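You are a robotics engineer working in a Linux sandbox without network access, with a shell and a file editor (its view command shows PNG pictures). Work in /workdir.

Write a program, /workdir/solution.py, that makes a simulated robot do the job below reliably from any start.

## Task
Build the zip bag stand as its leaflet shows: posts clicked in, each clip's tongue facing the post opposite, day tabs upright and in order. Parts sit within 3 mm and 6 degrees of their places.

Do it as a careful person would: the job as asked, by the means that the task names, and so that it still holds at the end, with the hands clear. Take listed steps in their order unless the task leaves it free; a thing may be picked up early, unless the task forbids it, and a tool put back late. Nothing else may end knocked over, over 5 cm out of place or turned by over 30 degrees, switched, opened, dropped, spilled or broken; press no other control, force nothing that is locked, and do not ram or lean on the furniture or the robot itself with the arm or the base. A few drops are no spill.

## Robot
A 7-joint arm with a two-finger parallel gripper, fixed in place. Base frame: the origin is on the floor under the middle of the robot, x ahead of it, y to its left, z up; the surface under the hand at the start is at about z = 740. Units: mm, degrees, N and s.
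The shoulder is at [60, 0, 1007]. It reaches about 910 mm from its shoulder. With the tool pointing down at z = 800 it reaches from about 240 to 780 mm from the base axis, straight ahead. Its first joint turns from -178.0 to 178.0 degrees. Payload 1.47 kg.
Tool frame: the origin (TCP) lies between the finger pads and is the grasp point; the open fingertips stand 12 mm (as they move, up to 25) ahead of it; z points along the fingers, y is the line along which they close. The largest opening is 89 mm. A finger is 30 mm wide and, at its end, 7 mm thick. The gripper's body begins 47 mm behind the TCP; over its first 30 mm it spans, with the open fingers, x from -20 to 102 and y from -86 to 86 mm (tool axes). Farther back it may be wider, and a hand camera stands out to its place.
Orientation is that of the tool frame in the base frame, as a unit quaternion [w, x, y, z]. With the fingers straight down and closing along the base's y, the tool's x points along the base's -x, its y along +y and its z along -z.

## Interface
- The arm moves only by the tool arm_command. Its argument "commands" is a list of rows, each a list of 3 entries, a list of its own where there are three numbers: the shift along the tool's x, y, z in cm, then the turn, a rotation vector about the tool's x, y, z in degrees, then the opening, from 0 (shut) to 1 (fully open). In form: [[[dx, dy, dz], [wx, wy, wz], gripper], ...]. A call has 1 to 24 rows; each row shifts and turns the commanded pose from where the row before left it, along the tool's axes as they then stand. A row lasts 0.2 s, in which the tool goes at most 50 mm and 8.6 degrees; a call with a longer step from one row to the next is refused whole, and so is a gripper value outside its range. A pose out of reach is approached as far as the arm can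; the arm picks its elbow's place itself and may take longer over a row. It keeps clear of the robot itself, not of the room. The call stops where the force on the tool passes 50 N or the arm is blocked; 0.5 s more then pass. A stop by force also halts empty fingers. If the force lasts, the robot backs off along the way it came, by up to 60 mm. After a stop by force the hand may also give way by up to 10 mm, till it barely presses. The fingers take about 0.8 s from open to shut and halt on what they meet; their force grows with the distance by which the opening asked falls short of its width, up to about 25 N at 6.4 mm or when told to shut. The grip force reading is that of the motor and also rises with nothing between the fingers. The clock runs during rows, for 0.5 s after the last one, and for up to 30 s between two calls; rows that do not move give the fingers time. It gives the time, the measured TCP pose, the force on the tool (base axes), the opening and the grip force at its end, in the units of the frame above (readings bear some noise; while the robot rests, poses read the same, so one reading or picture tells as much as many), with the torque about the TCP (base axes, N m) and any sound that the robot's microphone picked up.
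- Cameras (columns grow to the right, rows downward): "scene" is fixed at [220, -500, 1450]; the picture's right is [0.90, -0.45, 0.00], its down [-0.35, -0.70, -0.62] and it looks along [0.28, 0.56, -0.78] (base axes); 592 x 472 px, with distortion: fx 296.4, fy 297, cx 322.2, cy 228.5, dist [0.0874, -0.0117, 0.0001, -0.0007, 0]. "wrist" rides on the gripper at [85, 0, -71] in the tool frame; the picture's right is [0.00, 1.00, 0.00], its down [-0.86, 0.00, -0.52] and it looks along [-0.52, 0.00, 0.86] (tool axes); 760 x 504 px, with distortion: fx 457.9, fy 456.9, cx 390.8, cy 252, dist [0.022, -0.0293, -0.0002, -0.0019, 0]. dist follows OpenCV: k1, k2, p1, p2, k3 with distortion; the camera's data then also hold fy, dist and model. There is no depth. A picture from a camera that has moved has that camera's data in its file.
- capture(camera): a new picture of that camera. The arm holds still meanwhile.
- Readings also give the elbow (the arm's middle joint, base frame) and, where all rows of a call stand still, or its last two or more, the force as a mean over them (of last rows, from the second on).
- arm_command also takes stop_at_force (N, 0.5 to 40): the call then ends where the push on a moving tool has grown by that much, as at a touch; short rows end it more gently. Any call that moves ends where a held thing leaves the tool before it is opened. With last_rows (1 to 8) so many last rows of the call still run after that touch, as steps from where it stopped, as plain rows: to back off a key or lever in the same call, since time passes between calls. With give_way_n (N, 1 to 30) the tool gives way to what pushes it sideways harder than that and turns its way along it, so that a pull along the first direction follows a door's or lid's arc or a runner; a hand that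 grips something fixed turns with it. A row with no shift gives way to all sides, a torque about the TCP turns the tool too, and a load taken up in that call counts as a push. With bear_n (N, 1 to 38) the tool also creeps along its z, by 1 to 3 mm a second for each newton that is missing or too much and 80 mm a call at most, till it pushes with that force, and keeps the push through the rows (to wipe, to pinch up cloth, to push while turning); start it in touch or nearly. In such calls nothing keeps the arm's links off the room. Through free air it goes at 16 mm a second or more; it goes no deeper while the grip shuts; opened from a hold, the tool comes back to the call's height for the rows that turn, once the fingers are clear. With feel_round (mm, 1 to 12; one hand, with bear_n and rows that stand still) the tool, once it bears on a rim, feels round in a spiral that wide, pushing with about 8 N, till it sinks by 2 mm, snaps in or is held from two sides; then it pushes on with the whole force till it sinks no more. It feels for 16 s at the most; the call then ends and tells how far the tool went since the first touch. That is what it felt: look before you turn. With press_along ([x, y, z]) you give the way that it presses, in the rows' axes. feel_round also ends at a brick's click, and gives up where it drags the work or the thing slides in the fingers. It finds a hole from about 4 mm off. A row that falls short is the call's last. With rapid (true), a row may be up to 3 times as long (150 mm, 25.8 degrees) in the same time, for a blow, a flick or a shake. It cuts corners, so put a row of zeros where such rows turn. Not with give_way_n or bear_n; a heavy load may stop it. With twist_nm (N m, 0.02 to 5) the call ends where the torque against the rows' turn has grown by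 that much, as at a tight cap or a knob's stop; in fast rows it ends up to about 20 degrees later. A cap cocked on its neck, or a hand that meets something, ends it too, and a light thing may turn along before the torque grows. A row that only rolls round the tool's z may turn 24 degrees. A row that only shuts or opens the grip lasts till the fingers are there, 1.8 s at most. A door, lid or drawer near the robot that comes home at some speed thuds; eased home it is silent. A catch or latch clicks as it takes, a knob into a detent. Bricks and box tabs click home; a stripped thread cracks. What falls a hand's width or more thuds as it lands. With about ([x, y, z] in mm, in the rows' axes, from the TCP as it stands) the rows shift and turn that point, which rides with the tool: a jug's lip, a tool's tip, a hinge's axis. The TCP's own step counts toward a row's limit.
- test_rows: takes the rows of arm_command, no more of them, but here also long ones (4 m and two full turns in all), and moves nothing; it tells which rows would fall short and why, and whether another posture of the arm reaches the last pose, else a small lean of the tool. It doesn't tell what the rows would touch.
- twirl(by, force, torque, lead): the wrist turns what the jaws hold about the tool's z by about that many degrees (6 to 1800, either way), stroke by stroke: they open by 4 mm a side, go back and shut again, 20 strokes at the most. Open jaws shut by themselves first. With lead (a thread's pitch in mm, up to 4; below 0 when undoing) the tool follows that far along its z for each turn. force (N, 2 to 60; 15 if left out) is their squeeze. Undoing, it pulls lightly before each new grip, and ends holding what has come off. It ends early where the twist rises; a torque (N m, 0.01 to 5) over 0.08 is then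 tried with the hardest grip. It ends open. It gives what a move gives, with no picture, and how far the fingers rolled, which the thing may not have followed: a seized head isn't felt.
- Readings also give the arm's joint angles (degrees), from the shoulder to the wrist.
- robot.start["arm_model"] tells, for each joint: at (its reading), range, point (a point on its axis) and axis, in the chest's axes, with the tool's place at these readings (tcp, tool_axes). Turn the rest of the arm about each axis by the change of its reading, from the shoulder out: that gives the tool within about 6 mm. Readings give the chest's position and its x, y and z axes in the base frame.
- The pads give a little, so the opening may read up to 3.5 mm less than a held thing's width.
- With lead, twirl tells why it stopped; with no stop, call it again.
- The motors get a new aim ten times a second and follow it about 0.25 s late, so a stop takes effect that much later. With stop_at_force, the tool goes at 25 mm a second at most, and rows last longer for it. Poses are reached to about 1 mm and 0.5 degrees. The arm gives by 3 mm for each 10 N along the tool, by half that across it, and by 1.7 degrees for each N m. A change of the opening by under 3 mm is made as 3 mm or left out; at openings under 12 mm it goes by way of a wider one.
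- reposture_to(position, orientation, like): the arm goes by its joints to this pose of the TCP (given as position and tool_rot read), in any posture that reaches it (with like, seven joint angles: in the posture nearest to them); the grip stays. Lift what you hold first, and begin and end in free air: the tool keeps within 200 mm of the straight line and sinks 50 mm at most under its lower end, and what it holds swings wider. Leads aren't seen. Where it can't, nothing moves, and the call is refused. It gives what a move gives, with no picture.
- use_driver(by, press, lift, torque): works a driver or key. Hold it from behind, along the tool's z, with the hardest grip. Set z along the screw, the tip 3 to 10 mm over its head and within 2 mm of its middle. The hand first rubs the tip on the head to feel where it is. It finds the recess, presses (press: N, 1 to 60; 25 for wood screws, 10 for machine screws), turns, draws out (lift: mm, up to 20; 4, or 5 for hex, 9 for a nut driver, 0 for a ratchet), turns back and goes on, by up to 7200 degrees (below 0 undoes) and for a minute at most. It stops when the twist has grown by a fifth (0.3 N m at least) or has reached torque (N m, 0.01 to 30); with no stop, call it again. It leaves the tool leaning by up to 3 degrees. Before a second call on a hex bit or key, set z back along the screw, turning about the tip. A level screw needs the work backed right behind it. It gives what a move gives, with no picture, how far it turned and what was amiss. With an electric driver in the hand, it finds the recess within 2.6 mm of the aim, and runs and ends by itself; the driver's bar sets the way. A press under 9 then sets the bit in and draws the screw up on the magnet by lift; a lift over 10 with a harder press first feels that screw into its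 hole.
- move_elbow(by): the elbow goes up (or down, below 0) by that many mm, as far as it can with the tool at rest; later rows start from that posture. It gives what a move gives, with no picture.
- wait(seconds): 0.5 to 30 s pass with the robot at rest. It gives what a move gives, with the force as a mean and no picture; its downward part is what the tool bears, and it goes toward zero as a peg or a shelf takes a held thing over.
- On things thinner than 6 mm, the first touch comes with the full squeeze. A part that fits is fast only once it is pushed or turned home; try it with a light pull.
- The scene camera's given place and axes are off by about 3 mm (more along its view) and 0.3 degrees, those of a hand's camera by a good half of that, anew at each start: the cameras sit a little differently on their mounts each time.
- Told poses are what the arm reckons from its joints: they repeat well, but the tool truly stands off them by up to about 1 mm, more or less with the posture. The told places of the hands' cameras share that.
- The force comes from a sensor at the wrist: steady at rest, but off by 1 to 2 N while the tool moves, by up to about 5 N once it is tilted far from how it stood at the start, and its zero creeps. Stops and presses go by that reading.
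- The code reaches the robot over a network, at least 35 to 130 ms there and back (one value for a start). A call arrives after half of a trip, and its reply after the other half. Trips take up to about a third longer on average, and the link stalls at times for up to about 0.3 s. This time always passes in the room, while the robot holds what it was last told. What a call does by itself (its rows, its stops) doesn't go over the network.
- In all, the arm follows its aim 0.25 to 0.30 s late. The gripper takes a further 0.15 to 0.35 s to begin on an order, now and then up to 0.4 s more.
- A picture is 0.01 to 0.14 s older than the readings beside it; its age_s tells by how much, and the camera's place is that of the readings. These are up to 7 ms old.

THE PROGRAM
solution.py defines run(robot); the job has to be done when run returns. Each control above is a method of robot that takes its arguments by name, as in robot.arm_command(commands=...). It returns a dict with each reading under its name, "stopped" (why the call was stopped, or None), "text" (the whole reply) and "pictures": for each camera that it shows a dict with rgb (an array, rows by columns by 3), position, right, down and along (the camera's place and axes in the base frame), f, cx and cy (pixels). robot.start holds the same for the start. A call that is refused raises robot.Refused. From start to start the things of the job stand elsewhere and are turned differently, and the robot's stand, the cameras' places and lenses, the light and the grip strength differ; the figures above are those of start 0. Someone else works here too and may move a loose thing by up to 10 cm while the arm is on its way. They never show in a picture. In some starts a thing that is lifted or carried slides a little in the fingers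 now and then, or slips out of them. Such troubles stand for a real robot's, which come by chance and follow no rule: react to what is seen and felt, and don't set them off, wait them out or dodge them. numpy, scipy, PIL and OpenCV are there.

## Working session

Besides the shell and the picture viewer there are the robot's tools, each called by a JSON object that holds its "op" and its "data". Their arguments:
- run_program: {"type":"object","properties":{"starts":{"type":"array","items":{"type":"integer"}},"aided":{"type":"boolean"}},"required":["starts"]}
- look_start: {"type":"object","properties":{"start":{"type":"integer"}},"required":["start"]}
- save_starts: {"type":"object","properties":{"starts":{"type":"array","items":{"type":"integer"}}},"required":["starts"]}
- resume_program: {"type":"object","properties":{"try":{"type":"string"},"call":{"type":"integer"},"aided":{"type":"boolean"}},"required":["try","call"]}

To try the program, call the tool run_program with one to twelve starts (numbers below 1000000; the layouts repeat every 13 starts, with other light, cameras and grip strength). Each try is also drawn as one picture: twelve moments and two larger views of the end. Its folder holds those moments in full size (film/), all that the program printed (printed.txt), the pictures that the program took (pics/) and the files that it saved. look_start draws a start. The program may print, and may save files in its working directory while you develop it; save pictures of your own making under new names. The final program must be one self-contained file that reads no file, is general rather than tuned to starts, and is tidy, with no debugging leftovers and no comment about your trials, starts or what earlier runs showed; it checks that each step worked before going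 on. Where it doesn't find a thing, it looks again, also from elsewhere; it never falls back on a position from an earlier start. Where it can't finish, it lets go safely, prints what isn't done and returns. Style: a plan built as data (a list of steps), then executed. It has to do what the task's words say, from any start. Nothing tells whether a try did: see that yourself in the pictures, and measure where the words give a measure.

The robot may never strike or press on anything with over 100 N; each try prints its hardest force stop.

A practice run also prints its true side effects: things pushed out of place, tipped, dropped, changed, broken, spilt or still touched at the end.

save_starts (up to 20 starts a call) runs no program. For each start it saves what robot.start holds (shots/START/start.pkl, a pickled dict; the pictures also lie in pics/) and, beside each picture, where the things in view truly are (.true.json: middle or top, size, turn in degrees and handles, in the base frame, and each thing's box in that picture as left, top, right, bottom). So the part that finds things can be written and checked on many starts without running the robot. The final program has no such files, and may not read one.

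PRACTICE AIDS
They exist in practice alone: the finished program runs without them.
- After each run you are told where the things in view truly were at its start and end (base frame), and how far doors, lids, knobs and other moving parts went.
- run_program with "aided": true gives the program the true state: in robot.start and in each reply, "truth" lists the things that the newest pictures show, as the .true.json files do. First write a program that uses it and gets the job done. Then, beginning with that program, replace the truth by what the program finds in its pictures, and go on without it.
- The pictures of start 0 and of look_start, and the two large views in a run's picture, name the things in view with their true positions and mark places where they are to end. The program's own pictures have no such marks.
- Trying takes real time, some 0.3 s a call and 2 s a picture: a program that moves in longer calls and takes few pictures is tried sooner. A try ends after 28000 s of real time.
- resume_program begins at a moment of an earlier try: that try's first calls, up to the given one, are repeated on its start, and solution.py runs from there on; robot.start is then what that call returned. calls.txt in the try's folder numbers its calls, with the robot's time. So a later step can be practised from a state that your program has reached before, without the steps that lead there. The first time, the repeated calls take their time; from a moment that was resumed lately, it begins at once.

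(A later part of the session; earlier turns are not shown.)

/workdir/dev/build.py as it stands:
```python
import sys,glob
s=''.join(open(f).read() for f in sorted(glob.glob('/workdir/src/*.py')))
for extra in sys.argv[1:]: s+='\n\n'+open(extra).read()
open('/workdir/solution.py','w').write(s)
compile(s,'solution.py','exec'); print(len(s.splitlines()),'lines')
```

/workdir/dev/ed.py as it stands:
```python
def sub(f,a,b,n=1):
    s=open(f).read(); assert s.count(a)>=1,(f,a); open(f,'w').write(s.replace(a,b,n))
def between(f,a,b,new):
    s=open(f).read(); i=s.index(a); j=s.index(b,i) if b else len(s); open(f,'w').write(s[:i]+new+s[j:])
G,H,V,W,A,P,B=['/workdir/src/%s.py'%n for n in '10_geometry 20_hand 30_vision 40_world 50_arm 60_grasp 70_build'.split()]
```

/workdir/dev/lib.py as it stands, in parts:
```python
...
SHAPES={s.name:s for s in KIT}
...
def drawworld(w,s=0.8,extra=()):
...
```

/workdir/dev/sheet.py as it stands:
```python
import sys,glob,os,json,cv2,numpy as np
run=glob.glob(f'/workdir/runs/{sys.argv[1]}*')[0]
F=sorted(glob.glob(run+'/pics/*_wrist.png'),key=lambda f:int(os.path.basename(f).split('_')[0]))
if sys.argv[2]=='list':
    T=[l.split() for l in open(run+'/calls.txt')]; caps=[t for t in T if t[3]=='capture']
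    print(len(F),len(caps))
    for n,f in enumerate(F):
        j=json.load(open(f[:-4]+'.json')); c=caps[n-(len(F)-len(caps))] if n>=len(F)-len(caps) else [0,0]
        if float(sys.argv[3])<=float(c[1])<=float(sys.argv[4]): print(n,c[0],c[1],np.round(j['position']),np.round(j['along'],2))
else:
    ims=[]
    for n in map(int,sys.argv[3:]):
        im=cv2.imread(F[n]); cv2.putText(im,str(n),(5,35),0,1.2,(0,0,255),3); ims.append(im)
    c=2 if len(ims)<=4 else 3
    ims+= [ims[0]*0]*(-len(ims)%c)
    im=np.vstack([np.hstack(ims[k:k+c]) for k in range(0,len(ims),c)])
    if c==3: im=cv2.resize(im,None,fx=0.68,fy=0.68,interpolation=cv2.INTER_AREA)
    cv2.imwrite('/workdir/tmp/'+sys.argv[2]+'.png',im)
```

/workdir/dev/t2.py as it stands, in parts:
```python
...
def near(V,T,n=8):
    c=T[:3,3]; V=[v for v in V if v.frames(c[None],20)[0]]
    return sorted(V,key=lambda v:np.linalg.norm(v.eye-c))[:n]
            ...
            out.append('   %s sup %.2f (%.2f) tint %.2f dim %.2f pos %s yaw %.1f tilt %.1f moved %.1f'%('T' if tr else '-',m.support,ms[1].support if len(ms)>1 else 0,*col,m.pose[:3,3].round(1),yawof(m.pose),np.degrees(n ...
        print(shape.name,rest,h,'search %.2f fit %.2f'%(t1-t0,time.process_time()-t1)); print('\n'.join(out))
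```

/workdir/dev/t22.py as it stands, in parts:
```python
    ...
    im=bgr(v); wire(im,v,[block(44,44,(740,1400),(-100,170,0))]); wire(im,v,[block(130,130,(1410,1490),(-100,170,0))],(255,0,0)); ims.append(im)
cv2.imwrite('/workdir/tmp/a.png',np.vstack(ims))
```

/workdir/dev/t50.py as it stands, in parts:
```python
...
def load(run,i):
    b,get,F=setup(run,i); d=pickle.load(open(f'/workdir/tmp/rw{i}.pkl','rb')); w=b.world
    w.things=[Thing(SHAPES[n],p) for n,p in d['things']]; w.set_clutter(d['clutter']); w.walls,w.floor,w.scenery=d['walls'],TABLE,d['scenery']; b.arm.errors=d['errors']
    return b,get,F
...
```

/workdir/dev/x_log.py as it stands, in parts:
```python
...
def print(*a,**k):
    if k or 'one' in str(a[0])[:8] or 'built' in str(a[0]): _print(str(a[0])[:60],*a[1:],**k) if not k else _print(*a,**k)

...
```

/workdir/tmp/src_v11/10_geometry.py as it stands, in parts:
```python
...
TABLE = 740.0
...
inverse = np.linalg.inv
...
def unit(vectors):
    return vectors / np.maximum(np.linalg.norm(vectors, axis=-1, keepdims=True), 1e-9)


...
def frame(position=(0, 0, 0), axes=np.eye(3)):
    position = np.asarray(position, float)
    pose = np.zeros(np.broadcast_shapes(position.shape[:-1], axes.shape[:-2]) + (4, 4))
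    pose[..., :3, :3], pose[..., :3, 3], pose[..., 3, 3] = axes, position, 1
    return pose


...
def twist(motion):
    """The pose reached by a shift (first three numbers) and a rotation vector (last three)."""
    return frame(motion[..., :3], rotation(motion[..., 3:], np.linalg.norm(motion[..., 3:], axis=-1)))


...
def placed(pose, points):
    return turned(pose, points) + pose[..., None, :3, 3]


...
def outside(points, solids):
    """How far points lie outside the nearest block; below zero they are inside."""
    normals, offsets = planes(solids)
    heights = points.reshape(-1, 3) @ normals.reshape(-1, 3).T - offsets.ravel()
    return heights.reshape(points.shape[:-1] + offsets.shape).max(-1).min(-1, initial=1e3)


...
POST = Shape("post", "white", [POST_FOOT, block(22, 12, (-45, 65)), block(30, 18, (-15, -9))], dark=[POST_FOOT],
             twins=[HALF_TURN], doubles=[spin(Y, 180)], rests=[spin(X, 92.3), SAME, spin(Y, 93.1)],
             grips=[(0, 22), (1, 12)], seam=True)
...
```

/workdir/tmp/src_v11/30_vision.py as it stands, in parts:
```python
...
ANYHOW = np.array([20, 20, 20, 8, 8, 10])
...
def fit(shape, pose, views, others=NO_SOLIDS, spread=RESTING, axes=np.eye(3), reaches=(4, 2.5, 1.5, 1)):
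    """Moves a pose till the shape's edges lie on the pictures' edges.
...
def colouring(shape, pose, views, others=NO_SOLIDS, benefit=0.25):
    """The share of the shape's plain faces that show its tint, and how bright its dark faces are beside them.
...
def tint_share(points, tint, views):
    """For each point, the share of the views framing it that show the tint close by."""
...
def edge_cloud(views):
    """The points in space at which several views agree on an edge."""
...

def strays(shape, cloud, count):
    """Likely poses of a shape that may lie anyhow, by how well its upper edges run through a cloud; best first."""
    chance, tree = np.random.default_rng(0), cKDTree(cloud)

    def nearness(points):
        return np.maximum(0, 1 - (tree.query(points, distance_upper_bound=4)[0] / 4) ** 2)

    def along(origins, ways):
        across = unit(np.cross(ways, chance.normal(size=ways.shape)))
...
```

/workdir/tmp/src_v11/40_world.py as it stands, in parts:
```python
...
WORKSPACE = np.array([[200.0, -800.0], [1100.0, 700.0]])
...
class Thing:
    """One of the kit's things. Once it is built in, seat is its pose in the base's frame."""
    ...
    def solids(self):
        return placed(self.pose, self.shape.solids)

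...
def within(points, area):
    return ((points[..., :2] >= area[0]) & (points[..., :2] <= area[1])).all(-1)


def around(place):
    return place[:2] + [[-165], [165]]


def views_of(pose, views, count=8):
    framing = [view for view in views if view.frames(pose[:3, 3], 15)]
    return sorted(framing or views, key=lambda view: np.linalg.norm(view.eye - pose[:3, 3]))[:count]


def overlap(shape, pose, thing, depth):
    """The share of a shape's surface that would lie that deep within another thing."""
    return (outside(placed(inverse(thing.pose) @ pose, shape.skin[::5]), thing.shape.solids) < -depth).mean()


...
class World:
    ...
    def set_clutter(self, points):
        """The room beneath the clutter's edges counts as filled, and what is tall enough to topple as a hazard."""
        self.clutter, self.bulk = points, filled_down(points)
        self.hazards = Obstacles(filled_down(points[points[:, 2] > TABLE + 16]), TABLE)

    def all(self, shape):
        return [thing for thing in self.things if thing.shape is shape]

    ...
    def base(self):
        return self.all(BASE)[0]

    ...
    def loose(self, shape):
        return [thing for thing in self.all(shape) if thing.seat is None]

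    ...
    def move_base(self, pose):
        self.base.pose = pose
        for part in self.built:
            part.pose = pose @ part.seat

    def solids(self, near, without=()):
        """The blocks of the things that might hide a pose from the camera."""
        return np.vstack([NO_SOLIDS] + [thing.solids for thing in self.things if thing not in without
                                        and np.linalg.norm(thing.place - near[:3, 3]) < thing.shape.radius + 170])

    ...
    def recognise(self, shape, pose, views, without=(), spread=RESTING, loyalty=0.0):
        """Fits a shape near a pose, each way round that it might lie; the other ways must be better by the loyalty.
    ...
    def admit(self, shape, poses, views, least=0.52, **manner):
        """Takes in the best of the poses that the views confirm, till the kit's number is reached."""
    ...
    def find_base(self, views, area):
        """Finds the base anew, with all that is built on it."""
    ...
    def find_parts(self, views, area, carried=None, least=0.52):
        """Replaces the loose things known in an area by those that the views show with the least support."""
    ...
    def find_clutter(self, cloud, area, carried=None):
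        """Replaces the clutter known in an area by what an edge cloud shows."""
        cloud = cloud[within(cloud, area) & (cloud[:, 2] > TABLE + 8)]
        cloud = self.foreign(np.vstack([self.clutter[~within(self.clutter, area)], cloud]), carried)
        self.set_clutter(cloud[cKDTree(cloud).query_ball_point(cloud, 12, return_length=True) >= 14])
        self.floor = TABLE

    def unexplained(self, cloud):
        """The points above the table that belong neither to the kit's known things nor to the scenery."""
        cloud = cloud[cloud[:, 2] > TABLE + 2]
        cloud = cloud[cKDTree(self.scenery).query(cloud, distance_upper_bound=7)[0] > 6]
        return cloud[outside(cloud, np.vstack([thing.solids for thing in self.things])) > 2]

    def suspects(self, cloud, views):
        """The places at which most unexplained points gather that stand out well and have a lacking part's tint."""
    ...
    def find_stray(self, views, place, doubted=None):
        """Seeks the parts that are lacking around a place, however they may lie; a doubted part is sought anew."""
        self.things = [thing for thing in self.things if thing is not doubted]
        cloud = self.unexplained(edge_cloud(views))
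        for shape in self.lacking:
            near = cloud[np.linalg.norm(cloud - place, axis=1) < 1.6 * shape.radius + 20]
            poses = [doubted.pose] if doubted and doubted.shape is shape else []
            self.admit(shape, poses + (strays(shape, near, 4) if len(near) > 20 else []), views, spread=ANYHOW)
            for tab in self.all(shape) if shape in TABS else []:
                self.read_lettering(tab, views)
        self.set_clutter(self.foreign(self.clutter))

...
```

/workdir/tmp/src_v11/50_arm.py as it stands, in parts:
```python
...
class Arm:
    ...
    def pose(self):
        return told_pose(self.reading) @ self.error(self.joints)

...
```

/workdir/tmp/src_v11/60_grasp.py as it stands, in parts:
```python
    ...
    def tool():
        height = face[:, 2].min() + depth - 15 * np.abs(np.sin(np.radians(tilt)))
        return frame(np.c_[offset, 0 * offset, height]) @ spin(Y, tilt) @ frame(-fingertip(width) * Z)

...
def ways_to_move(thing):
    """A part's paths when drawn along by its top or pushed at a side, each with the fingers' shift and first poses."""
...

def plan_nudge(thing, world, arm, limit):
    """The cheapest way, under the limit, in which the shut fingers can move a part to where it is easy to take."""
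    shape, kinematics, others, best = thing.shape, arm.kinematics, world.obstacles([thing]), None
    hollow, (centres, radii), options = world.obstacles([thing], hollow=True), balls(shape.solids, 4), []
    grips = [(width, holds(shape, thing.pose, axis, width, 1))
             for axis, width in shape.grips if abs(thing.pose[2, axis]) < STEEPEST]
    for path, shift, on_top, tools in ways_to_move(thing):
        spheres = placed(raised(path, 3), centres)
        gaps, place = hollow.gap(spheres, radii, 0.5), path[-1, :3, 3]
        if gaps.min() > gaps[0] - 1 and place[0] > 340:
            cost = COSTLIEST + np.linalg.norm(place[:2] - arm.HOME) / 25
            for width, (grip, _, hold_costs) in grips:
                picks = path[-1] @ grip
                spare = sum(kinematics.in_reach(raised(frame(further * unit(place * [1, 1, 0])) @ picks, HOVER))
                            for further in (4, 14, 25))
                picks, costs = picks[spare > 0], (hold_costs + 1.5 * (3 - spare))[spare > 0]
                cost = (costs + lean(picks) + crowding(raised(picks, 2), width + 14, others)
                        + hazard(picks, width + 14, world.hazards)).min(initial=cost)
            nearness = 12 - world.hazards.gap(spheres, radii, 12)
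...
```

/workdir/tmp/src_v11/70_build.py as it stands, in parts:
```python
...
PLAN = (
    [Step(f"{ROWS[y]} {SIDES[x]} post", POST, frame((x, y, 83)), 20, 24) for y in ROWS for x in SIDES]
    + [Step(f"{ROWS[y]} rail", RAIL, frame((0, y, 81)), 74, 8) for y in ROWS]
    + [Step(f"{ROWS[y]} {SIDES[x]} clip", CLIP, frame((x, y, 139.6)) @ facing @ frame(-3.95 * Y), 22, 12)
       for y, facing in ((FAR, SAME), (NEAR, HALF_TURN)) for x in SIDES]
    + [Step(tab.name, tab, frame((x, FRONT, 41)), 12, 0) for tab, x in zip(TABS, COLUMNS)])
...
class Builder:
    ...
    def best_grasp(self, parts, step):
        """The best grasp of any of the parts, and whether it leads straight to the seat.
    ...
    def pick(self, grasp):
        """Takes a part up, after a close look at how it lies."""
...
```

```bash
cd /workdir/dev; cat > t51.py <<'E'
from t50 import *
b,get,F=load('035_start150',150); w=b.world
posts=w.all(POST)
for t,s in zip(posts,PLAN[:5]): t.seat=s.seat; b.done[s.what]=t
w.things.remove(posts[5])
V=[get(k) for k in range(160,169)]
area=around(np.array([560,-90.]))
print(w.find_base(V,np.clip(area+[[-250],[250]],*WORKSPACE)), w.base.place.round())
w.find_parts(V,area,None); print('lacking',[s.name for s in w.lacking])
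cloud=edge_cloud(V); w.find_clutter(cloud,area,None)
S=list(itertools.islice(w.suspects(cloud[within(cloud,area)],V),4)); print(np.round(S))
C=[get(k) for k in range(169,178)]
place=np.array([562,-83,878.])
for place in [S[0],np.array([555,-110,820.])]:
    views=views_of(frame(place),C+V,12)
    cl=w.unexplained(edge_cloud(views)); near=cl[np.linalg.norm(cl-place,axis=1)<1.6*POST.radius+20]; print('near',len(near),near.mean(0).round())
    for p in strays(POST,near,6):
        m=fit(POST,p,views_of(p,views),w.solids(p),ANYHOW); r=w.recognise(POST,p,views,spread=ANYHOW)
        print(p[:3,3].round(),p[:3,2].round(2),'fit %.2f'%m.support,m.pose[:3,3].round(),m.pose[:3,2].round(2),'rec %.2f'%r.support,r.pose[:3,3].round(),r.pose[:3,2].round(2),r.pose[:3,0].round(2),'col',np.round(colouring(POST,r.pose,views_of(p,views),w.solids(p),0.25),2),'ov',[round(overlap(POST,r.pose,t,-0.7),2) for t in w.all(POST)],round(overlap(POST,r.pose,w.base,1.5),2))
    w.find_stray(views,place); print('lacking',[s.name for s in w.lacking])
    if w.loose(POST): break
pickle.dump(dict(things=[(t.shape.name,t.pose,t.seat) for t in w.things],clutter=w.clutter),open('/workdir/tmp/s150.pkl','wb'))
if w.loose(POST):
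    t=w.loose(POST)[0]; print(t.pose.round(2)); t0=time.time()
    g,d=b.best_grasp([t],PLAN[5]); print(g and (g.cost,d,g.goal is None,g.pick.round(2),g.width),time.time()-t0)
    n=plan_nudge(t,w,b.arm,80); print(n)
E
cat > t52.py <<'E'
from t50 import *
b,get,F=load('035_start152',152); w=b.world
posts=sorted(w.all(POST),key=lambda t:np.linalg.norm(t.place[:2]-[654,177]))
for t,s in zip(posts[1:],PLAN[:5]): t.seat=s.seat; b.done[s.what]=t
w.move_base(w.base.pose); ims=[]
for k,rng in enumerate([None,range(90,99),range(99,108)]):
    if rng:
        V=[get(k) for k in rng]; area=around(np.array([630,210.])); w.find_parts(V,area,None); w.find_clutter(edge_cloud(V),area,None)
    t=w.loose(POST)[0]; t0=time.time(); g,d=b.best_grasp([t],PLAN[5]); print(t.place.round(),g and (g.cost,d,g.goal is None,g.width),time.time()-t0)
    n=plan_nudge(t,w,b.arm,g.cost-3*k if g else 80); print(n and (n.shift.round(),n.on_top,n.tool[:3,3].round()),flush=True)
    pickle.dump(dict(things=[(t.shape.name,t.pose,t.seat) for t in w.things],clutter=w.clutter),open(f'/workdir/tmp/s152_{k}.pkl','wb'))
    ims.append(drawworld(w,2.0)[600:1300,500:1200])
cv2.imwrite('/workdir/tmp/a.png',np.hstack(ims))
E
(python3 t51.py > ../tmp/o150.txt 2>&1 &  python3 t52.py > ../tmp/o152.txt 2>&1; wait); cat ../tmp/o150.txt ../tmp/o152.txt
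```

```text
True [585. -56. 740.]
lacking ['post']
[[ 557.  -83.  879.]
 [ 690. -130.  749.]
 [ 697.   13.  747.]
 [ 562. -126.  816.]]
near 303 [567. -94. 823.]
lacking ['post']
near 804 [ 588. -129.  787.]
[ 601. -104.  762.] [-0.77  0.63  0.01] fit 0.24 [ 598. -102.  761.] [-0.77  0.64  0.04] rec 0.00 [ 601. -104.  762.] [-0.77  0.63  0.01] [0.58 0.7  0.42] col [0.08 0.92] ov [np.float64(0.0), np.float64(0.0), np.float64(0.0), np.float64(0.0), np.float64(0.03)] 0.29
[ 599. -103.  761.] [-0.78  0.62  0.03] fit 0.22 [ 599. -102.  760.] [-0.78  0.63  0.05] rec 0.00 [ 599. -103.  761.] [-0.78  0.62  0.03] [-0.56 -0.68 -0.48] col [0.09 0.93] ov [np.float64(0.0), np.float64(0.0), np.float64(0.0), np.float64(0.0), np.float64(0.03)] 0.33
[590. -96. 761.] [-0.79  0.62  0.01] fit 0.25 [590. -95. 761.] [-0.77  0.64  0.04] rec 0.00 [590. -96. 761.] [-0.79  0.62  0.01] [0.54 0.68 0.5 ] col [0.12 0.93] ov [np.float64(0.0), np.float64(0.0), np.float64(0.0), np.float64(0.0), np.float64(0.06)] 0.34
[587. -94. 762.] [-0.78  0.63  0.02] fit 0.25 [587. -93. 763.] [-0.78  0.63  0.06] rec 0.00 [587. -94. 762.] [-0.78  0.63  0.02] [-0.58 -0.71 -0.39] col [0.11 0.94] ov [np.float64(0.0), np.float64(0.0), np.float64(0.0), np.float64(0.0), np.float64(0.04)] 0.29
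[ 604. -108.  760.] [-0.78  0.62 -0.01] fit 0.19 [ 607. -110.  759.] [-0.78  0.63 -0.03] rec 0.00 [ 604. -108.  760.] [-0.78  0.62 -0.01] [ 0.55  0.68 -0.48] col [0.12 0.85] ov [np.float64(0.0), np.float64(0.0), np.float64(0.0), np.float64(0.0), np.float64(0.01)] 0.36
[590. -95. 760.] [-0.75  0.66 -0.05] fit 0.29 [592. -96. 759.] [-0.75  0.66 -0.04] rec 0.00 [590. -95. 760.] [-0.75  0.66 -0.05] [-0.52 -0.63 -0.58] col [0.11 0.93] ov [np.float64(0.0), np.float64(0.0), np.float64(0.0), np.float64(0.0), np.float64(0.04)] 0.38
lacking ['post']
[654. 178. 751.] (np.float64(17.944770323902993), False, False, 22) 24.769010066986084
(array([-25.,  43.,   0.]), True, array([648., 178., 785.]))
[655. 180. 750.] (np.float64(13.262591479053622), False, False, 22) 26.104753494262695
None
[636. 219. 749.] (np.float64(16.420968155107353), False, False, 22) 23.06600856781006
(array([-120.,   -0.,    0.]), True, array([645., 200., 788.]))
```

View /workdir/tmp/a.png

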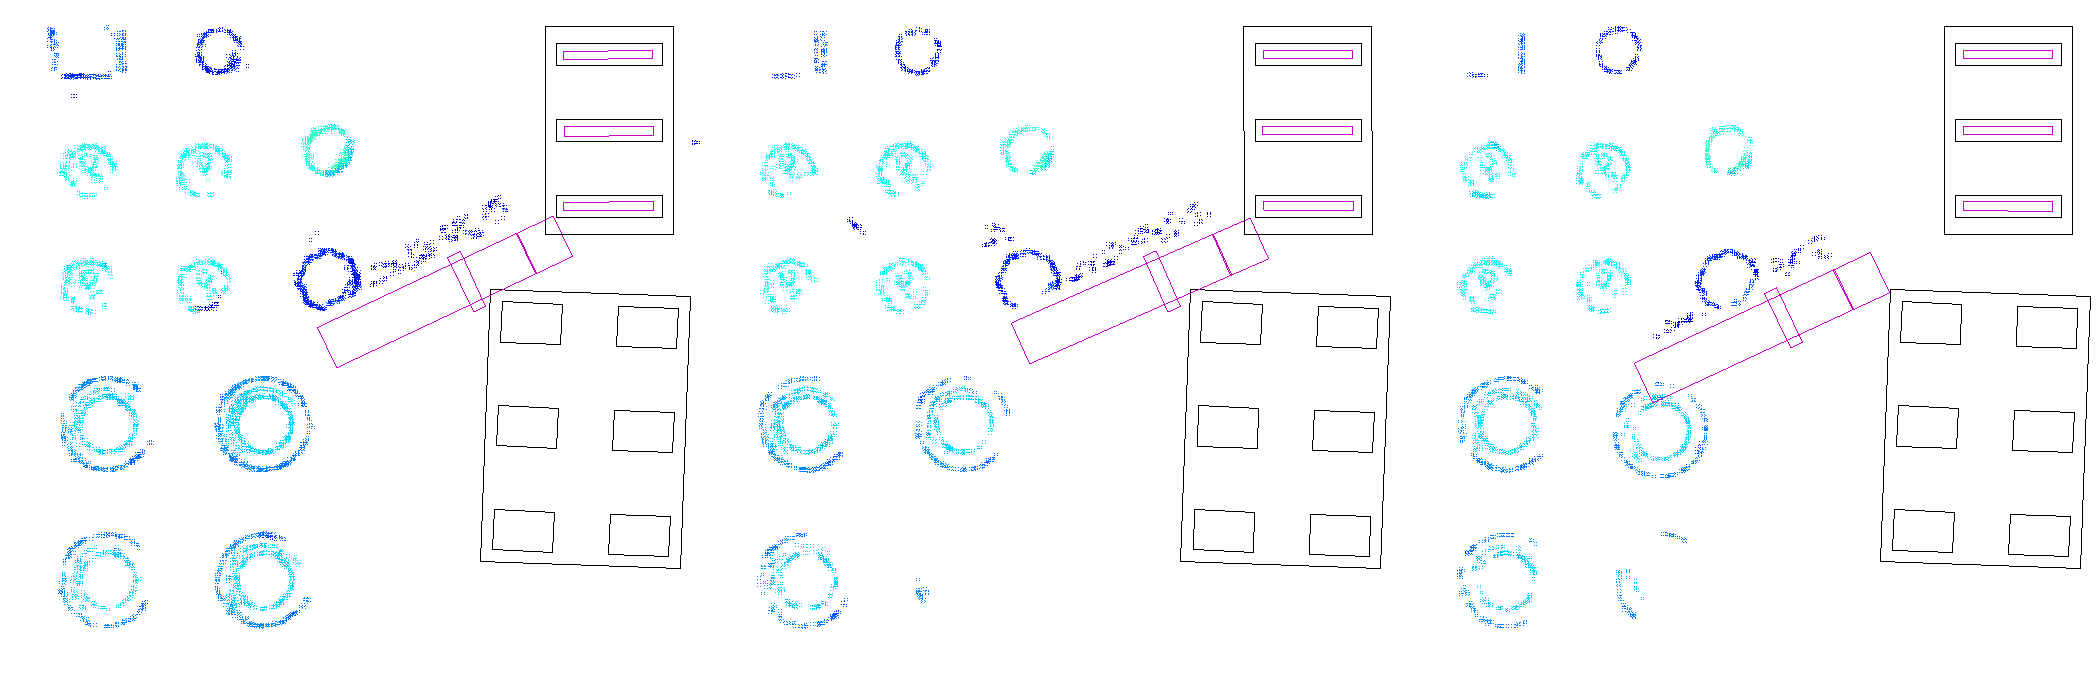

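```bash
cd /workdir/dev; python3 - <<'E'
from ed import *
sub(P, '''def plan_nudge(thing, world, arm, limit):''', '''def ploughing(thing, path, hazards):
    """How far along a path a part would shove tall things ahead of it; their feet are not seen from above."""
    points = hazards.tree.data[hazards.tree.query_ball_point(thing.place, thing.shape.radius + 130)]
    points = np.unique(points[points[:, 2] < TABLE + 12] * [1, 1, 0], axis=0) + thing.place * Z
    depths = -outside(placed(inverse(path), points), thing.shape.solids)
    met = np.logical_or.accumulate((depths > 3) & (depths[0] < 0)).sum(1) > 5
    return met[1:].mean() * np.linalg.norm(path[-1, :3, 3] - thing.place)


def plan_nudge(thing, world, arm, limit):''')
sub(P, '''        if gaps.min() > gaps[0] - 1 and place[0] > 340:
''', '''        if gaps.min() > gaps[0] - 1 and place[0] > 340 and ploughing(thing, path, world.hazards) < 12:
''')
E
cat > t53.py <<'E'
from t50 import *
b,get,F=load('035_start152',152); w=b.world
for k in range(3):
    d=pickle.load(open(f'/workdir/tmp/s152_{k}.pkl','rb')); w.things=[]
    for n,p,s in d['things']: t=Thing(SHAPES[n],p); t.seat=s; w.things.append(t)
    w.set_clutter(d['clutter']); t=w.loose(POST)[0]
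    print([(tuple(np.int32(sh[:2]).tolist()),int(ploughing(t,p,w.hazards))) for p,sh,top,_ in ways_to_move(t) if top and np.linalg.norm(sh)<60])
    for lim in (18,80):
        n=plan_nudge(t,w,b.arm,lim); print(k,lim,n and (n.shift.round(),n.on_top,n.tool[:3,3].round()),flush=True)
E
cat > t54.py <<'E'
from t50 import *
b,get,F=load('035_start150',150); w=b.world
d=pickle.load(open(f'/workdir/tmp/s150.pkl','rb')); w.things=[]
for n,p,s in d['things']: t=Thing(SHAPES[n],p); t.seat=s; w.things.append(t)
w.set_clutter(d['clutter']); out=[]; ims=[]
for C,V,place in [(range(169,178),range(160,169),[557,-83,879.]),(range(190,199),range(160,169),[562,-126,816.]),(range(208,217),range(199,208),[560,-120,840.])]:
    place=np.array(place); views=views_of(frame(place),[get(k) for k in [*C,*V]],12)
    cl=w.unexplained(edge_cloud(views)); near=cl[np.linalg.norm(cl-place,axis=1)<1.6*POST.radius+20]; sh=tint_share(near,'white',views)
    out.append((views,place,near,sh)); print(len(near),(sh>0.6).sum())
    im=np.full((600,1200,3),255,np.uint8)
    for p,s in zip(near,sh):
        c=(0,0,255) if s>0.6 else (160,160,160)
        cv2.circle(im,(int(300+(p[1]+110)*3),int(580-(p[2]-740)*3)),2,c,-1); cv2.circle(im,(int(900+(p[0]-570)*3),int(580-(p[2]-740)*3)),2,c,-1)
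    ims.append(im)
pickle.dump([o[1:] for o in out],open('/workdir/tmp/c150.pkl','wb'))
cv2.imwrite('/workdir/tmp/a.png',cv2.resize(np.vstack(ims),None,fx=.7,fy=.7,interpolation=cv2.INTER_AREA))
E
(python3 t53.py > ../tmp/o152.txt 2>&1 &  python3 t54.py > ../tmp/o150.txt 2>&1; wait); cat ../tmp/o150.txt ../tmp/o152.txt; sed -n '/^def tint_share/,/^def /p' ../src/30_vision.py
```

```text
311 265
1057 459
1099 499
[((25, 0), 12), ((21, -12), 2), ((12, -21), 0), ((0, -25), 0), ((-12, -21), 0), ((-21, -12), 0), ((-25, 0), 0), ((-21, 12), 0), ((-12, 21), 0), ((0, 25), 0), ((12, 21), 14), ((21, 12), 16), ((50, 0), 37), ((43, -24), 29), ((25, -43), 0), ((0, -50), 0), ((-24, -43), 0), ((-43, -24), 0), ((-50, 0), 0), ((-43, 25), 16), ((-25, 43), 16), ((0, 50), 25), ((25, 43), 41), ((43, 25), 41)]
0 18 None
0 80 (array([-13.,  22.,   0.]), True, array([648., 178., 785.]))
[((25, 0), 8), ((21, -12), 0), ((12, -21), 0), ((0, -25), 0), ((-12, -21), 0), ((-21, -12), 0), ((-25, 0), 0), ((-21, 12), 0), ((-12, 21), 0), ((0, 25), 0), ((12, 21), 12), ((21, 12), 14), ((50, 0), 33), ((43, -24), 24), ((25, -43), 0), ((0, -50), 0), ((-24, -43), 0), ((-43, -24), 0), ((-50, 0), 0), ((-43, 25), 12), ((-25, 43), 8), ((0, 50), 25), ((25, 43), 37), ((43, 25), 41)]
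1 18 (array([-25.,  43.,   0.]), True, array([648., 180., 783.]))
1 80 (array([-25.,  43.,   0.]), True, array([648., 180., 783.]))
[((25, 0), 14), ((21, -12), 6), ((12, -21), 0), ((0, -25), 0), ((-12, -21), 2), ((-21, -12), 14), ((-25, 0), 16), ((-21, 12), 16), ((-12, 21), 12), ((0, 25), 6), ((12, 21), 12), ((21, 12), 14), ((50, 0), 41), ((43, -24), 33), ((25, -43), 0), ((0, -50), 0), ((-24, -43), 29), ((-43, -24), 41), ((-50, 0), 41), ((-43, 25), 41), ((-25, 43), 37), ((0, 50), 33), ((25, 43), 37), ((43, 25), 41)]
2 18 None
2 80 (array([ 13., -22.,   0.]), True, array([645., 200., 788.]))
def tint_share(points, tint, views):
    """For each point, the share of the views framing it that show the tint close by."""
    shown, coloured = np.zeros((2, len(points)))
    for view in views:
        pixels = view.project(points)[None]
        clear = lookup(view.clear, pixels)[0]
        shown += clear
        coloured += clear * lookup(cv2.dilate(np.uint8(tinted(view.rgb, tint)), np.ones((5, 5))), pixels)[0]
    return coloured / np.maximum(1, shown)


class Sheet:
    """The views laid flat on a level plane and averaged, so that only edges at that height stay sharp."""

    def __init__(self, views, height, area, step=1.5):
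        low, high = area
        self.low, self.step = low, step
        size = np.int32((high - low) / step) + 1
        total = np.zeros((size[1], size[0], 6), np.float32)
        for view in views:
            reach = 0.85 * (view.eye[2] - height)
            first = np.clip(np.int32((view.eye[:2] - reach - low) / step), 0, size)
            last = np.clip(np.int32((view.eye[:2] + reach - low) / step), 0, size)
            if (last > first).all():
                corner = low + first * step
                warp = view.matrix @ [[step, 0, corner[0]], [0, step, corner[1]], [0, 0, height], [0, 0, 1]]
                field, rgb, clear = (cv2.warpPerspective(image, warp, tuple(map(int, last - first)),
                                                         flags=cv2.INTER_LINEAR | cv2.WARP_INVERSE_MAP)
                                     for image in (view.field, view.rgb, view.clear))
                x, y = (np.float32(corner[k] + step * np.arange(last[k] - first[k]) - view.eye[k]) / reach
                        for k in (0, 1))
                weight = clear * np.maximum(0, 1 - x ** 2 - y[:, None] ** 2, dtype=np.float32)
                layers = np.dstack([np.float32(field) / 127 - 128 / 127, rgb, clear])
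                total[first[1]:last[1], first[0]:last[0]] += layers * weight[..., None]
        self.weight = total[..., 5]
        self.field, self.rgb = total[..., :2] / (total[..., 5:] + 0.8), total[..., 2:5] / (total[..., 5:] + 1e-6)

    def at(self, image, points):
        cells = np.clip(np.int32((points[..., :2] - self.low) / self.step + 0.5), 0, np.subtract(image.shape[1::-1], 1))
        return image[cells[..., 1], cells[..., 0]]


def proposals(shape, rest, views, area, count, taken=NO_SOLIDS):
```

View /workdir/tmp/a.png

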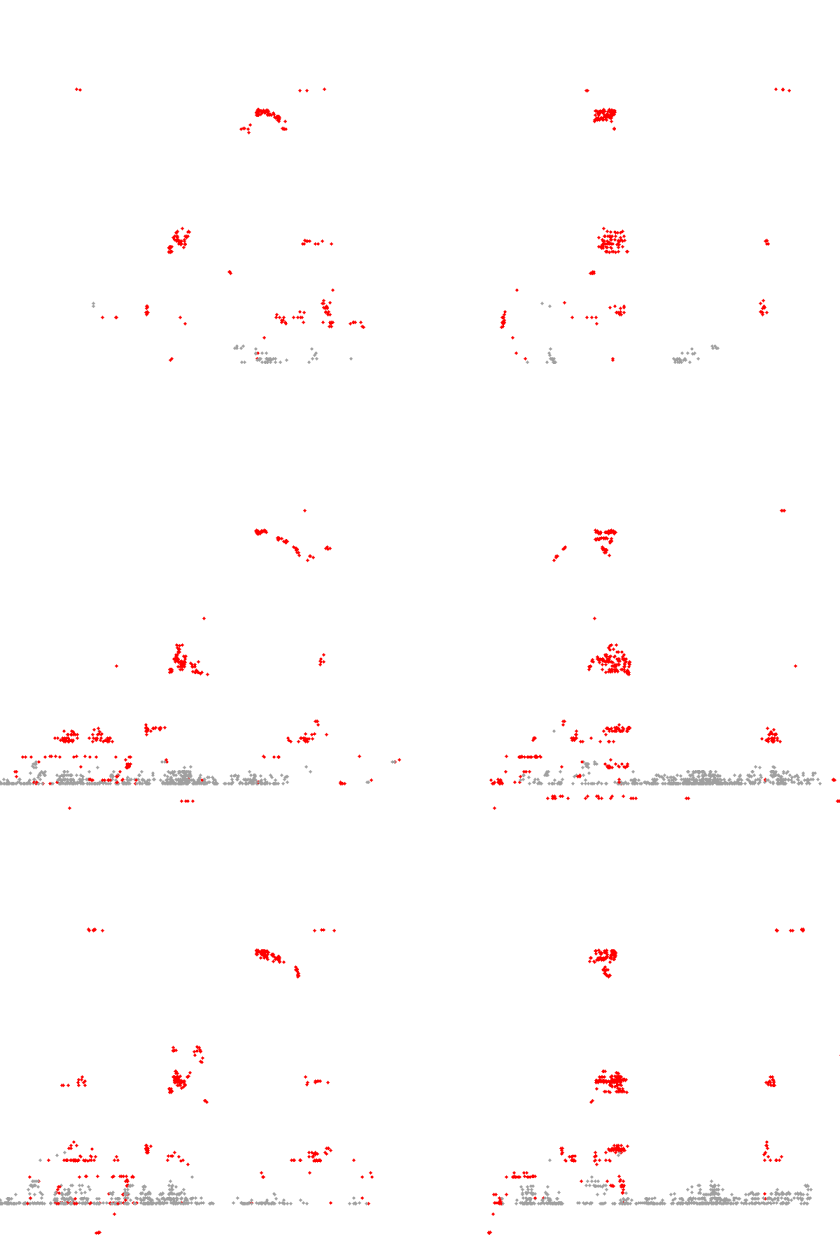

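```bash
cd /workdir/dev; python3 - <<'E'
from ed import *
s=open(V).read(); i=s.index('def strays(')
s=s[:i]+'''class StraySearch:
    """Finds likely poses of a shape that may lie anyhow, by how well its upper edges run through a cloud."""

    def __init__(self, shape, cloud):
        self.shape, self.cloud, self.tree, self.chance = shape, cloud, cKDTree(cloud), np.random.default_rng(0)

    def nearness(self, points):
        return np.maximum(0, 1 - (self.tree.query(points, distance_upper_bound=4)[0] / 4) ** 2)

    def pairs(self, points, count):
        """Pairs of the points, drawn by chance, and their lengths."""
        pairs = points[self.chance.integers(len(points), size=(count, 2))]
        return pairs, np.linalg.norm(pairs[:, 1] - pairs[:, 0], axis=1)

    def along(self, starts, ends):
        """Frames in the middle of lines, rolled about them by chance."""
        ways = unit(ends - starts)
        across = unit(np.cross(ways, self.chance.normal(size=ways.shape)))
        return frame((starts + ends) / 2, np.stack([ways, across, np.cross(ways, across)], -1))

    def best(self, poses, edges, samples, kept):
        shape, some = self.shape, edges[np.linspace(0, len(edges) - 1, samples).astype(int)]
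        poses = poses[placed(poses, shape.edges[some])[..., 2].min(1) > TABLE - 4]
        upper = (shape.sides[some] @ poses[:, None, 2, :3, None]).max((2, 3)) > 0.3
        return poses[np.argsort(-(self.nearness(placed(poses, shape.edges[some])) * upper).sum(1))[:kept]]

    def distinct(self, poses, kept):
        chosen = []
        while len(poses) and len(chosen) < kept:
            chosen.append(poses[0])
            corners = placed(poses, self.shape.corners)
            poses = poses[np.linalg.norm(corners - corners[0], axis=2).max(1) > 8]
        return chosen

    def polish(self, poses, edges, count):
        """The best of rough poses after some trial and error, as judged by some of the edges."""
        polished = []
        for pose in self.distinct(self.best(self.best(poses, edges, 24, 1500), edges, 90, 300), 4 * count):
            for size in (3, 2, 1.3, 0.8):
                nudges = self.chance.normal(0, size, (60, 6)) * np.repeat([0.7, 40 / self.shape.radius], 3)
                nudges[0] = 0
                pose = np.vstack([self.best(pose @ twist(nudges), edges, 90, 1), pose[None]])[0]
            polished.append(pose)
        return self.distinct(self.best(np.array(polished), edges, 150, 4 * count), count) if polished else []

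    def lying(self, count):
        """Poses that lay an edge along a line of points."""
        shape, (lines, lengths) = self.shape, self.pairs(self.cloud, 150000)
        lines = lines[(lengths > min(0.6 * shape.radius, 30)) & (lengths < 1.6 * shape.radius)]
        between = np.linspace(lines[:, 0], lines[:, 1], 6, axis=1)[:, 1:-1]
        lines = lines[self.nearness(between).min(1, initial=1) > 0.7]
        if not len(lines):
            return []
        lines, some = self.chance.choice(lines, 30000), self.chance.integers(len(shape.edges), size=30000)
        edges = self.along(shape.edges[some] - shape.tangents[some], shape.edges[some] + shape.tangents[some])
        return self.polish(self.along(lines[:, 0], lines[:, 1]) @ inverse(edges), np.arange(len(shape.edges)), count)

    def leaning(self, count):
        """Poses that put two of a long part's cross edges on two high points, since steep edges leave no points."""
        shape, high = self.shape, self.cloud[self.cloud[:, 2] > TABLE + 40]
        if shape.radius < 50 or len(high) < 20:
            return []
        across = np.nonzero(np.abs(shape.tangents[:, np.ptp(shape.corners, axis=0).argmax()]) < 0.5)[0]
        (lines, lengths), (chords, spans) = self.pairs(high, 150000), self.pairs(shape.edges[across], 20000)
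        steep = (lengths > 35) & (np.abs(lines[:, 1, 2] - lines[:, 0, 2]) > 0.4 * lengths)
        lines, chords = lines[steep], chords[cKDTree(spans[:, None]).query(lengths[steep, None])[1]]
        poses = self.along(lines[:, 0], lines[:, 1]) @ inverse(self.along(chords[:, 0], chords[:, 1]))
        return self.polish(poses, across, count)
'''
open(V,'w').write(s)
sub(W,'''            self.admit(shape, poses + (strays(shape, near, 4) if len(near) > 20 else []), views, spread=ANYHOW)
''','''            search = StraySearch(shape, near)
            poses += search.lying(4) + search.leaning(4) if len(near) > 20 else []
            self.admit(shape, poses, views, spread=ANYHOW)
''')
E
cat > t55.py <<'E'
from t50 import *
b,get,F=load('035_start150',150); w=b.world
d=pickle.load(open(f'/workdir/tmp/s150.pkl','rb')); w.things=[]
for n,p,s in d['things']: t=Thing(SHAPES[n],p); t.seat=s; w.things.append(t)
w.set_clutter(d['clutter']); c0=w.clutter
for (C,V),(place,near,sh) in list(zip([(range(169,178),range(160,169)),(range(190,199),range(160,169)),(range(208,217),range(199,208))],pickle.load(open('/workdir/tmp/c150.pkl','rb'))))[int(sys.argv[1]):int(sys.argv[2])]:
    views=views_of(frame(place),[get(k) for k in [*C,*V]],12); t0=time.time(); S=StraySearch(POST,near); print('lying',len(S.lying(4))); P_=S.leaning(4); print('t',time.time()-t0)
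    for p in P_:
        r=w.recognise(POST,p,views,spread=ANYHOW)
        print(p[:3,3].round(),p[:3,2].round(2),p[:3,0].round(2),'rec %.2f'%r.support,r.pose[:3,3].round(),r.pose[:3,2].round(2),r.pose[:3,0].round(2))
    w.find_stray(views,place); print('lacking',[s.name for s in w.lacking],flush=True)
    if w.loose(POST) and sys.argv[1]=='0':
        t=w.loose(POST)[0]; print(t.pose.round(2)); t0=time.time()
        g,d=b.best_grasp([t],PLAN[5]); print(g and (g.cost,d,g.goal is None,g.pick.round(2),g.width),time.time()-t0)
    w.things=[t for t in w.things if t not in w.loose(POST)]; w.set_clutter(c0)
E
(python3 t55.py 0 1 > ../tmp/o152.txt 2>&1 &  python3 t55.py 1 3 > ../tmp/o150.txt 2>&1; wait); cat ../tmp/o152.txt ../tmp/o150.txt
```

```text
lying 4
t 1.1952075958251953
[ 556. -110.  820.] [-0.07  0.47  0.88] [-0.75  0.56 -0.36] rec 0.00 [ 556. -110.  820.] [-0.07  0.47  0.88] [-0.75  0.56 -0.36]
[ 556. -114.  822.] [-0.06  0.49  0.87] [-1.   -0.07 -0.03] rec 0.00 [ 556. -114.  822.] [-0.06  0.49  0.87] [-1.   -0.07 -0.03]
[ 560. -109.  820.] [-0.05  0.5   0.86] [-0.   -0.87  0.5 ] rec 0.75 [ 560. -109.  819.] [-0.05  0.49  0.87] [ 0.07 -0.87  0.49]
[ 565. -114.  822.] [-0.2   0.47  0.86] [0.97 0.21 0.11] rec 0.00 [ 565. -114.  822.] [-0.2   0.47  0.86] [0.97 0.21 0.11]
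lacking []
[[   0.07    1.     -0.05  559.72]
 [  -0.87    0.08    0.49 -108.61]
 [   0.49    0.01    0.87  819.41]
 [   0.      0.      0.      1.  ]]
(np.float64(1.318557279883872), True, False, array([[  0.08,  -1.  ,   0.01, 558.41],
       [ -1.  ,  -0.08,   0.01, -97.35],
       [ -0.01,  -0.01,  -1.  , 865.04],
       [  0.  ,   0.  ,   0.  ,   1.  ]]), 12) 0.6925339698791504
lying 4
t 1.3923819065093994
[ 560. -109.  820.] [-0.05  0.47  0.88] [-0.08  0.88 -0.48] rec 0.81 [ 560. -108.  820.] [-0.05  0.49  0.87] [-0.07  0.87 -0.49]
[ 555. -114.  823.] [-0.06  0.48  0.87] [1.   0.05 0.04] rec 0.00 [ 555. -114.  823.] [-0.06  0.48  0.87] [1.   0.05 0.04]
[ 559. -109.  820.] [-0.06  0.48  0.87] [ 0.21 -0.85  0.49] rec 0.81 [ 560. -108.  820.] [-0.05  0.49  0.87] [ 0.07 -0.87  0.49]
[ 555. -113.  822.] [-0.07  0.49  0.87] [-0.99  0.04 -0.1 ] rec 0.00 [ 555. -113.  822.] [-0.07  0.49  0.87] [-0.99  0.04 -0.1 ]
lacking []
lying 4
t 1.2185630798339844
[ 559. -110.  820.] [-0.05  0.48  0.88] [ 0.14 -0.87  0.48] rec 0.76 [ 560. -109.  820.] [-0.05  0.49  0.87] [ 0.07 -0.87  0.49]
[ 558. -114.  822.] [-0.11  0.48  0.87] [0.99 0.05 0.09] rec 0.00 [ 558. -114.  822.] [-0.11  0.48  0.87] [0.99 0.05 0.09]
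[ 560. -109.  819.] [-0.04  0.48  0.88] [ 0.03  0.88 -0.48] rec 0.76 [ 560. -109.  820.] [-0.05  0.49  0.87] [-0.07  0.87 -0.49]
[ 555. -114.  822.] [-0.05  0.48  0.87] [1.   0.07 0.01] rec 0.00 [ 555. -114.  822.] [-0.05  0.48  0.87] [1.   0.07 0.01]
lacking []
```

```bash
cd /workdir/dev; awk 'length>120' ../src/*.py; (timeout 280 python3 t26.py 1 9 4 > ../tmp/o1.txt 2>&1 &  timeout 280 python3 t26.py 6 12 10 > ../tmp/o2.txt 2>&1; wait); cat ../tmp/o1.txt ../tmp/o2.txt | cut -c1-170; sed -n 268,286p ../src/70_build.py
```

```text
1 lowfree [0.36 0.47 0.5  0.53 0.53 0.59] relays 4 cpu 84 jumps 93 limit hits 0 q4 [ 39 153] q6 [-37 114]
   front left post RELAY at [373.  11.] cost 9.3 tilt 62/30 open 36/22 (25+0s)
   DRAG post top False at [830. 282. 749.] by [-48.  -6.  -0.] limit 15.5 z[ 0.5  0.2 -0.9]
   front right post RELAY at [804. 258.] cost 8.3 tilt 32/32 open 36/22 (6+0s)
9 lowfree [0.37 0.39 0.39 0.4  0.44 0.46] relays 2 cpu 45 jumps 80 limit hits 0 q4 [ 42 154] q6 [-42  96]
   back left post  at [705.  36.] cost 16.2 tilt 30/60 open 36/22 (21+0s)
4 lowfree [0.34 0.35 0.39 0.39 0.44 0.47] relays 5 cpu 56 jumps 94 limit hits 0 q4 [ 36 163] q6 [-44  99]
   front left post RELAY at [551. 202.] cost 6.9 tilt 28/28 open 36/22 (12+0s)
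   front middle post RELAY at [849. 178.] cost 7.1 tilt 32/32 open 36/22 (6+1s)
6 lowfree [0.37 0.37 0.37 0.39 0.39 0.47] relays 5 cpu 75 jumps 96 limit hits 0 q4 [ 35 154] q6 [20 93]
   back left post RELAY at [792.   6.] cost 7.2 tilt 17/17 open 36/22 (11+0s)
   front middle post RELAY at [755. 167.] cost 6.7 tilt 33/32 open 36/22 (6+0s)
   DRAG post top True at [901. 119. 748.] by [-60. 104.   0.] limit 18.5 z[ 0.6  0.4 -0.7]
   front right post RELAY at [821. 166.] cost 7.8 tilt 37/38 open 36/22 (11+1s)
12 lowfree [0.39 0.4  0.42 0.45 0.46 0.46] relays 4 cpu 51 jumps 89 limit hits 0 q4 [ 38 150] q6 [ 22 112]
   back left post  at [711.  26.] cost 8.5 tilt 18/75 open 36/22 (6+0s)
   back middle post RELAY at [481. -37.] cost 8.6 tilt 2/2 open 28/22 (6+0s)
10 lowfree [0.35 0.38 0.44 0.44 0.46 0.46] relays 5 cpu 64 jumps 93 limit hits 0 q4 [ 42 153] q6 [-44 107]
   front middle post RELAY at [839. 107.] cost 7.4 tilt 28/28 open 36/22 (7+1s)
        world.failed_grasps.append(grasp.pick)
        self.set_opening(grasp.opening)
        self.go_above(grasp.pick, HOVER)
        match = world.recognise(thing.shape, thing.pose, [arm.view()], [thing], NEARLY, loyalty=0.12)
        if match.support < 0.5:
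            raise Setback(f"the {thing.shape.name} is not where it was seen", thing.place)
        (distance, angle), before, thing.pose = apart(match.pose, thing.pose), thing.pose, match.pose
        if distance > 5 or angle > 6:
            raise Setback(f"the {thing.shape.name} lies otherwise than it seemed")
        yaw = Rotation.from_matrix(thing.pose[:3, :3] @ before[:3, :3].T).as_rotvec(degrees=True)[2]
        pick = frame(thing.place) @ spin(Z, yaw) @ frame(-before[:3, 3]) @ grasp.pick
        arm.reach(raised(pick, HOVER))
        if arm.feel(raised(pick, 6)) > 4:
            raise Setback("the fingers met something", thing.place)
        arm.feel(raised(pick, -5 if lies_flat(thing.shape, thing.pose) else 0), stride=1)
        if arm.reading["stopped"]:
            arm.relax(0.3 - pick[2, 2] * (fingertip(grasp.width) - fingertip(grasp.opening)))
        grip = inverse(arm.aim) @ pick @ inverse(grasp.hold)
        arm.grip(0)
```

```bash
cd /workdir; python3 dev/sheet.py 035_start155 list 600 900 | cut -c1-70 | head -70; grep -n -i "force\|stop" runs/035_start155/printed.txt runs/035_start155/calls.txt | head
```

```text
175 174
81 304 606.1 [591. 144. 966.] [ 0.47  0.17 -0.87]
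82 307 609.9 [729.  66. 966.] [-0.09  0.49 -0.87]
83 309 612.2 [833. 189. 965.] [-0.5   0.   -0.87]
84 311 614.7 [728. 312. 966.] [-0.09 -0.49 -0.87]
85 313 617.2 [590. 232. 966.] [ 0.47 -0.17 -0.87]
86 315 619.0 [ 627.  328. 1026.] [ 0.25 -0.43 -0.87]
87 317 624.4 [ 628.   50. 1026.] [ 0.25  0.44 -0.86]
88 320 637.7 [725. 139. 905.] [-0.19  0.52 -0.83]
89 326 650.5 [726. 141. 906.] [-0.18  0.52 -0.84]
90 334 669.2 [380. 152. 865.] [ 0.   -0.55 -0.83]
91 339 678.1 [381.   5. 945.] [ 0.    0.52 -0.86]
92 344 690.3 [380. 145. 947.] [-0.   -0.52 -0.86]
93 350 703.1 [379. 145. 945.] [-0.   -0.52 -0.86]
94 355 712.1 [ 428. -164.  894.] [ 0.87  0.   -0.49]
95 363 725.1 [ 429. -165.  892.] [ 0.88  0.   -0.47]
96 371 738.1 [ 713. -395.  907.] [-0.02  0.52 -0.86]
97 383 763.3 [ 723. -385.  868.] [-0.01  0.52 -0.86]
98 390 776.5 [ 629. -323. 1170.] [-0.  0. -1.]
99 392 777.9 [ 592. -212. 1170.] [-0.  0. -1.]
100 394 779.1 [ 625. -108. 1170.] [-0.  0. -1.]
101 396 780.5 [ 718. -135. 1169.] [-0.01  0.   -1.  ]
102 398 781.6 [ 731. -216. 1170.] [-0.  0. -1.]
103 400 782.8 [ 707. -342. 1171.] [-0.  0. -1.]
104 402 783.9 [ 767. -274. 1169.] [ 0.07 -0.05 -1.  ]
105 404 785.1 [ 807. -222. 1170.] [ 0.  0. -1.]
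106 406 786.2 [ 833. -143. 1170.] [ 0.  0. -1.]
107 408 792.9 [ 600. -277.  966.] [ 0.47  0.17 -0.87]
108 410 798.5 [ 739. -111.  964.] [-0.09 -0.49 -0.87]
109 412 800.1 [ 637.  -94. 1025.] [ 0.25 -0.43 -0.87]
110 414 805.5 [ 638. -372. 1025.] [ 0.25  0.44 -0.87]
111 417 812.0 [ 721. -359.  908.] [-0.01  0.52 -0.85]
112 423 826.0 [ 720. -359.  908.] [-0.    0.52 -0.86]
113 426 829.0 [ 654. -175. 1052.] [ 0.    0.53 -0.85]
114 430 832.6 [ 654. -176.  996.] [ 0.    0.53 -0.85]
115 439 851.3 [ 652. -173.  942.] [ 0.    0.52 -0.85]
116 444 859.2 [ 758. -176.  906.] [ 0.01  0.52 -0.85]
117 450 872.2 [ 760. -178.  910.] [ 0.01  0.51 -0.86]
118 453 875.3 [ 558. -175. 1054.] [-0.    0.52 -0.85]
119 457 878.9 [ 558. -175.  997.] [-0.    0.53 -0.85]
120 466 896.9 [ 556. -174.  945.] [ 0.01  0.51 -0.86]
```

```bash
cd /workdir; python3 dev/sheet.py 035_start155 a 96 97 101 111; sed -n 366,390p runs/035_start155/calls.txt | tr '\n' ';'; for n in 96 97; do ls runs/035_start155/pics | head -0; done; python3 dev/build.py; cp solution.py tmp/solution_v12.py; cp -r src tmp/src_v12; python3 -m pyflakes solution.py 2>&1 | head
```

```text
366 731.7 s reposture_to;367 733.1 s reposture_to;368 734.4 s reposture_to;369 736.3 s reposture_to;370 738.0 s reposture_to;371 738.1 s capture;372 739.2 s arm_command;373 744.2 s arm_command;374 746.2 s arm_command;375 747.6 s arm_command;376 748.7 s arm_command;377 750.7 s arm_command;378 753.7 s arm_command;379 758.6 s arm_command;380 760.0 s arm_command;381 761.2 s arm_command;382 763.2 s arm_command;383 763.3 s capture;384 766.1 s arm_command;385 767.1 s arm_command;386 770.3 s arm_command;387 771.7 s arm_command;388 773.4 s reposture_to;389 776.5 s reposture_to;390 776.5 s capture;2245 lines
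python3.13: No module named pyflakes
```

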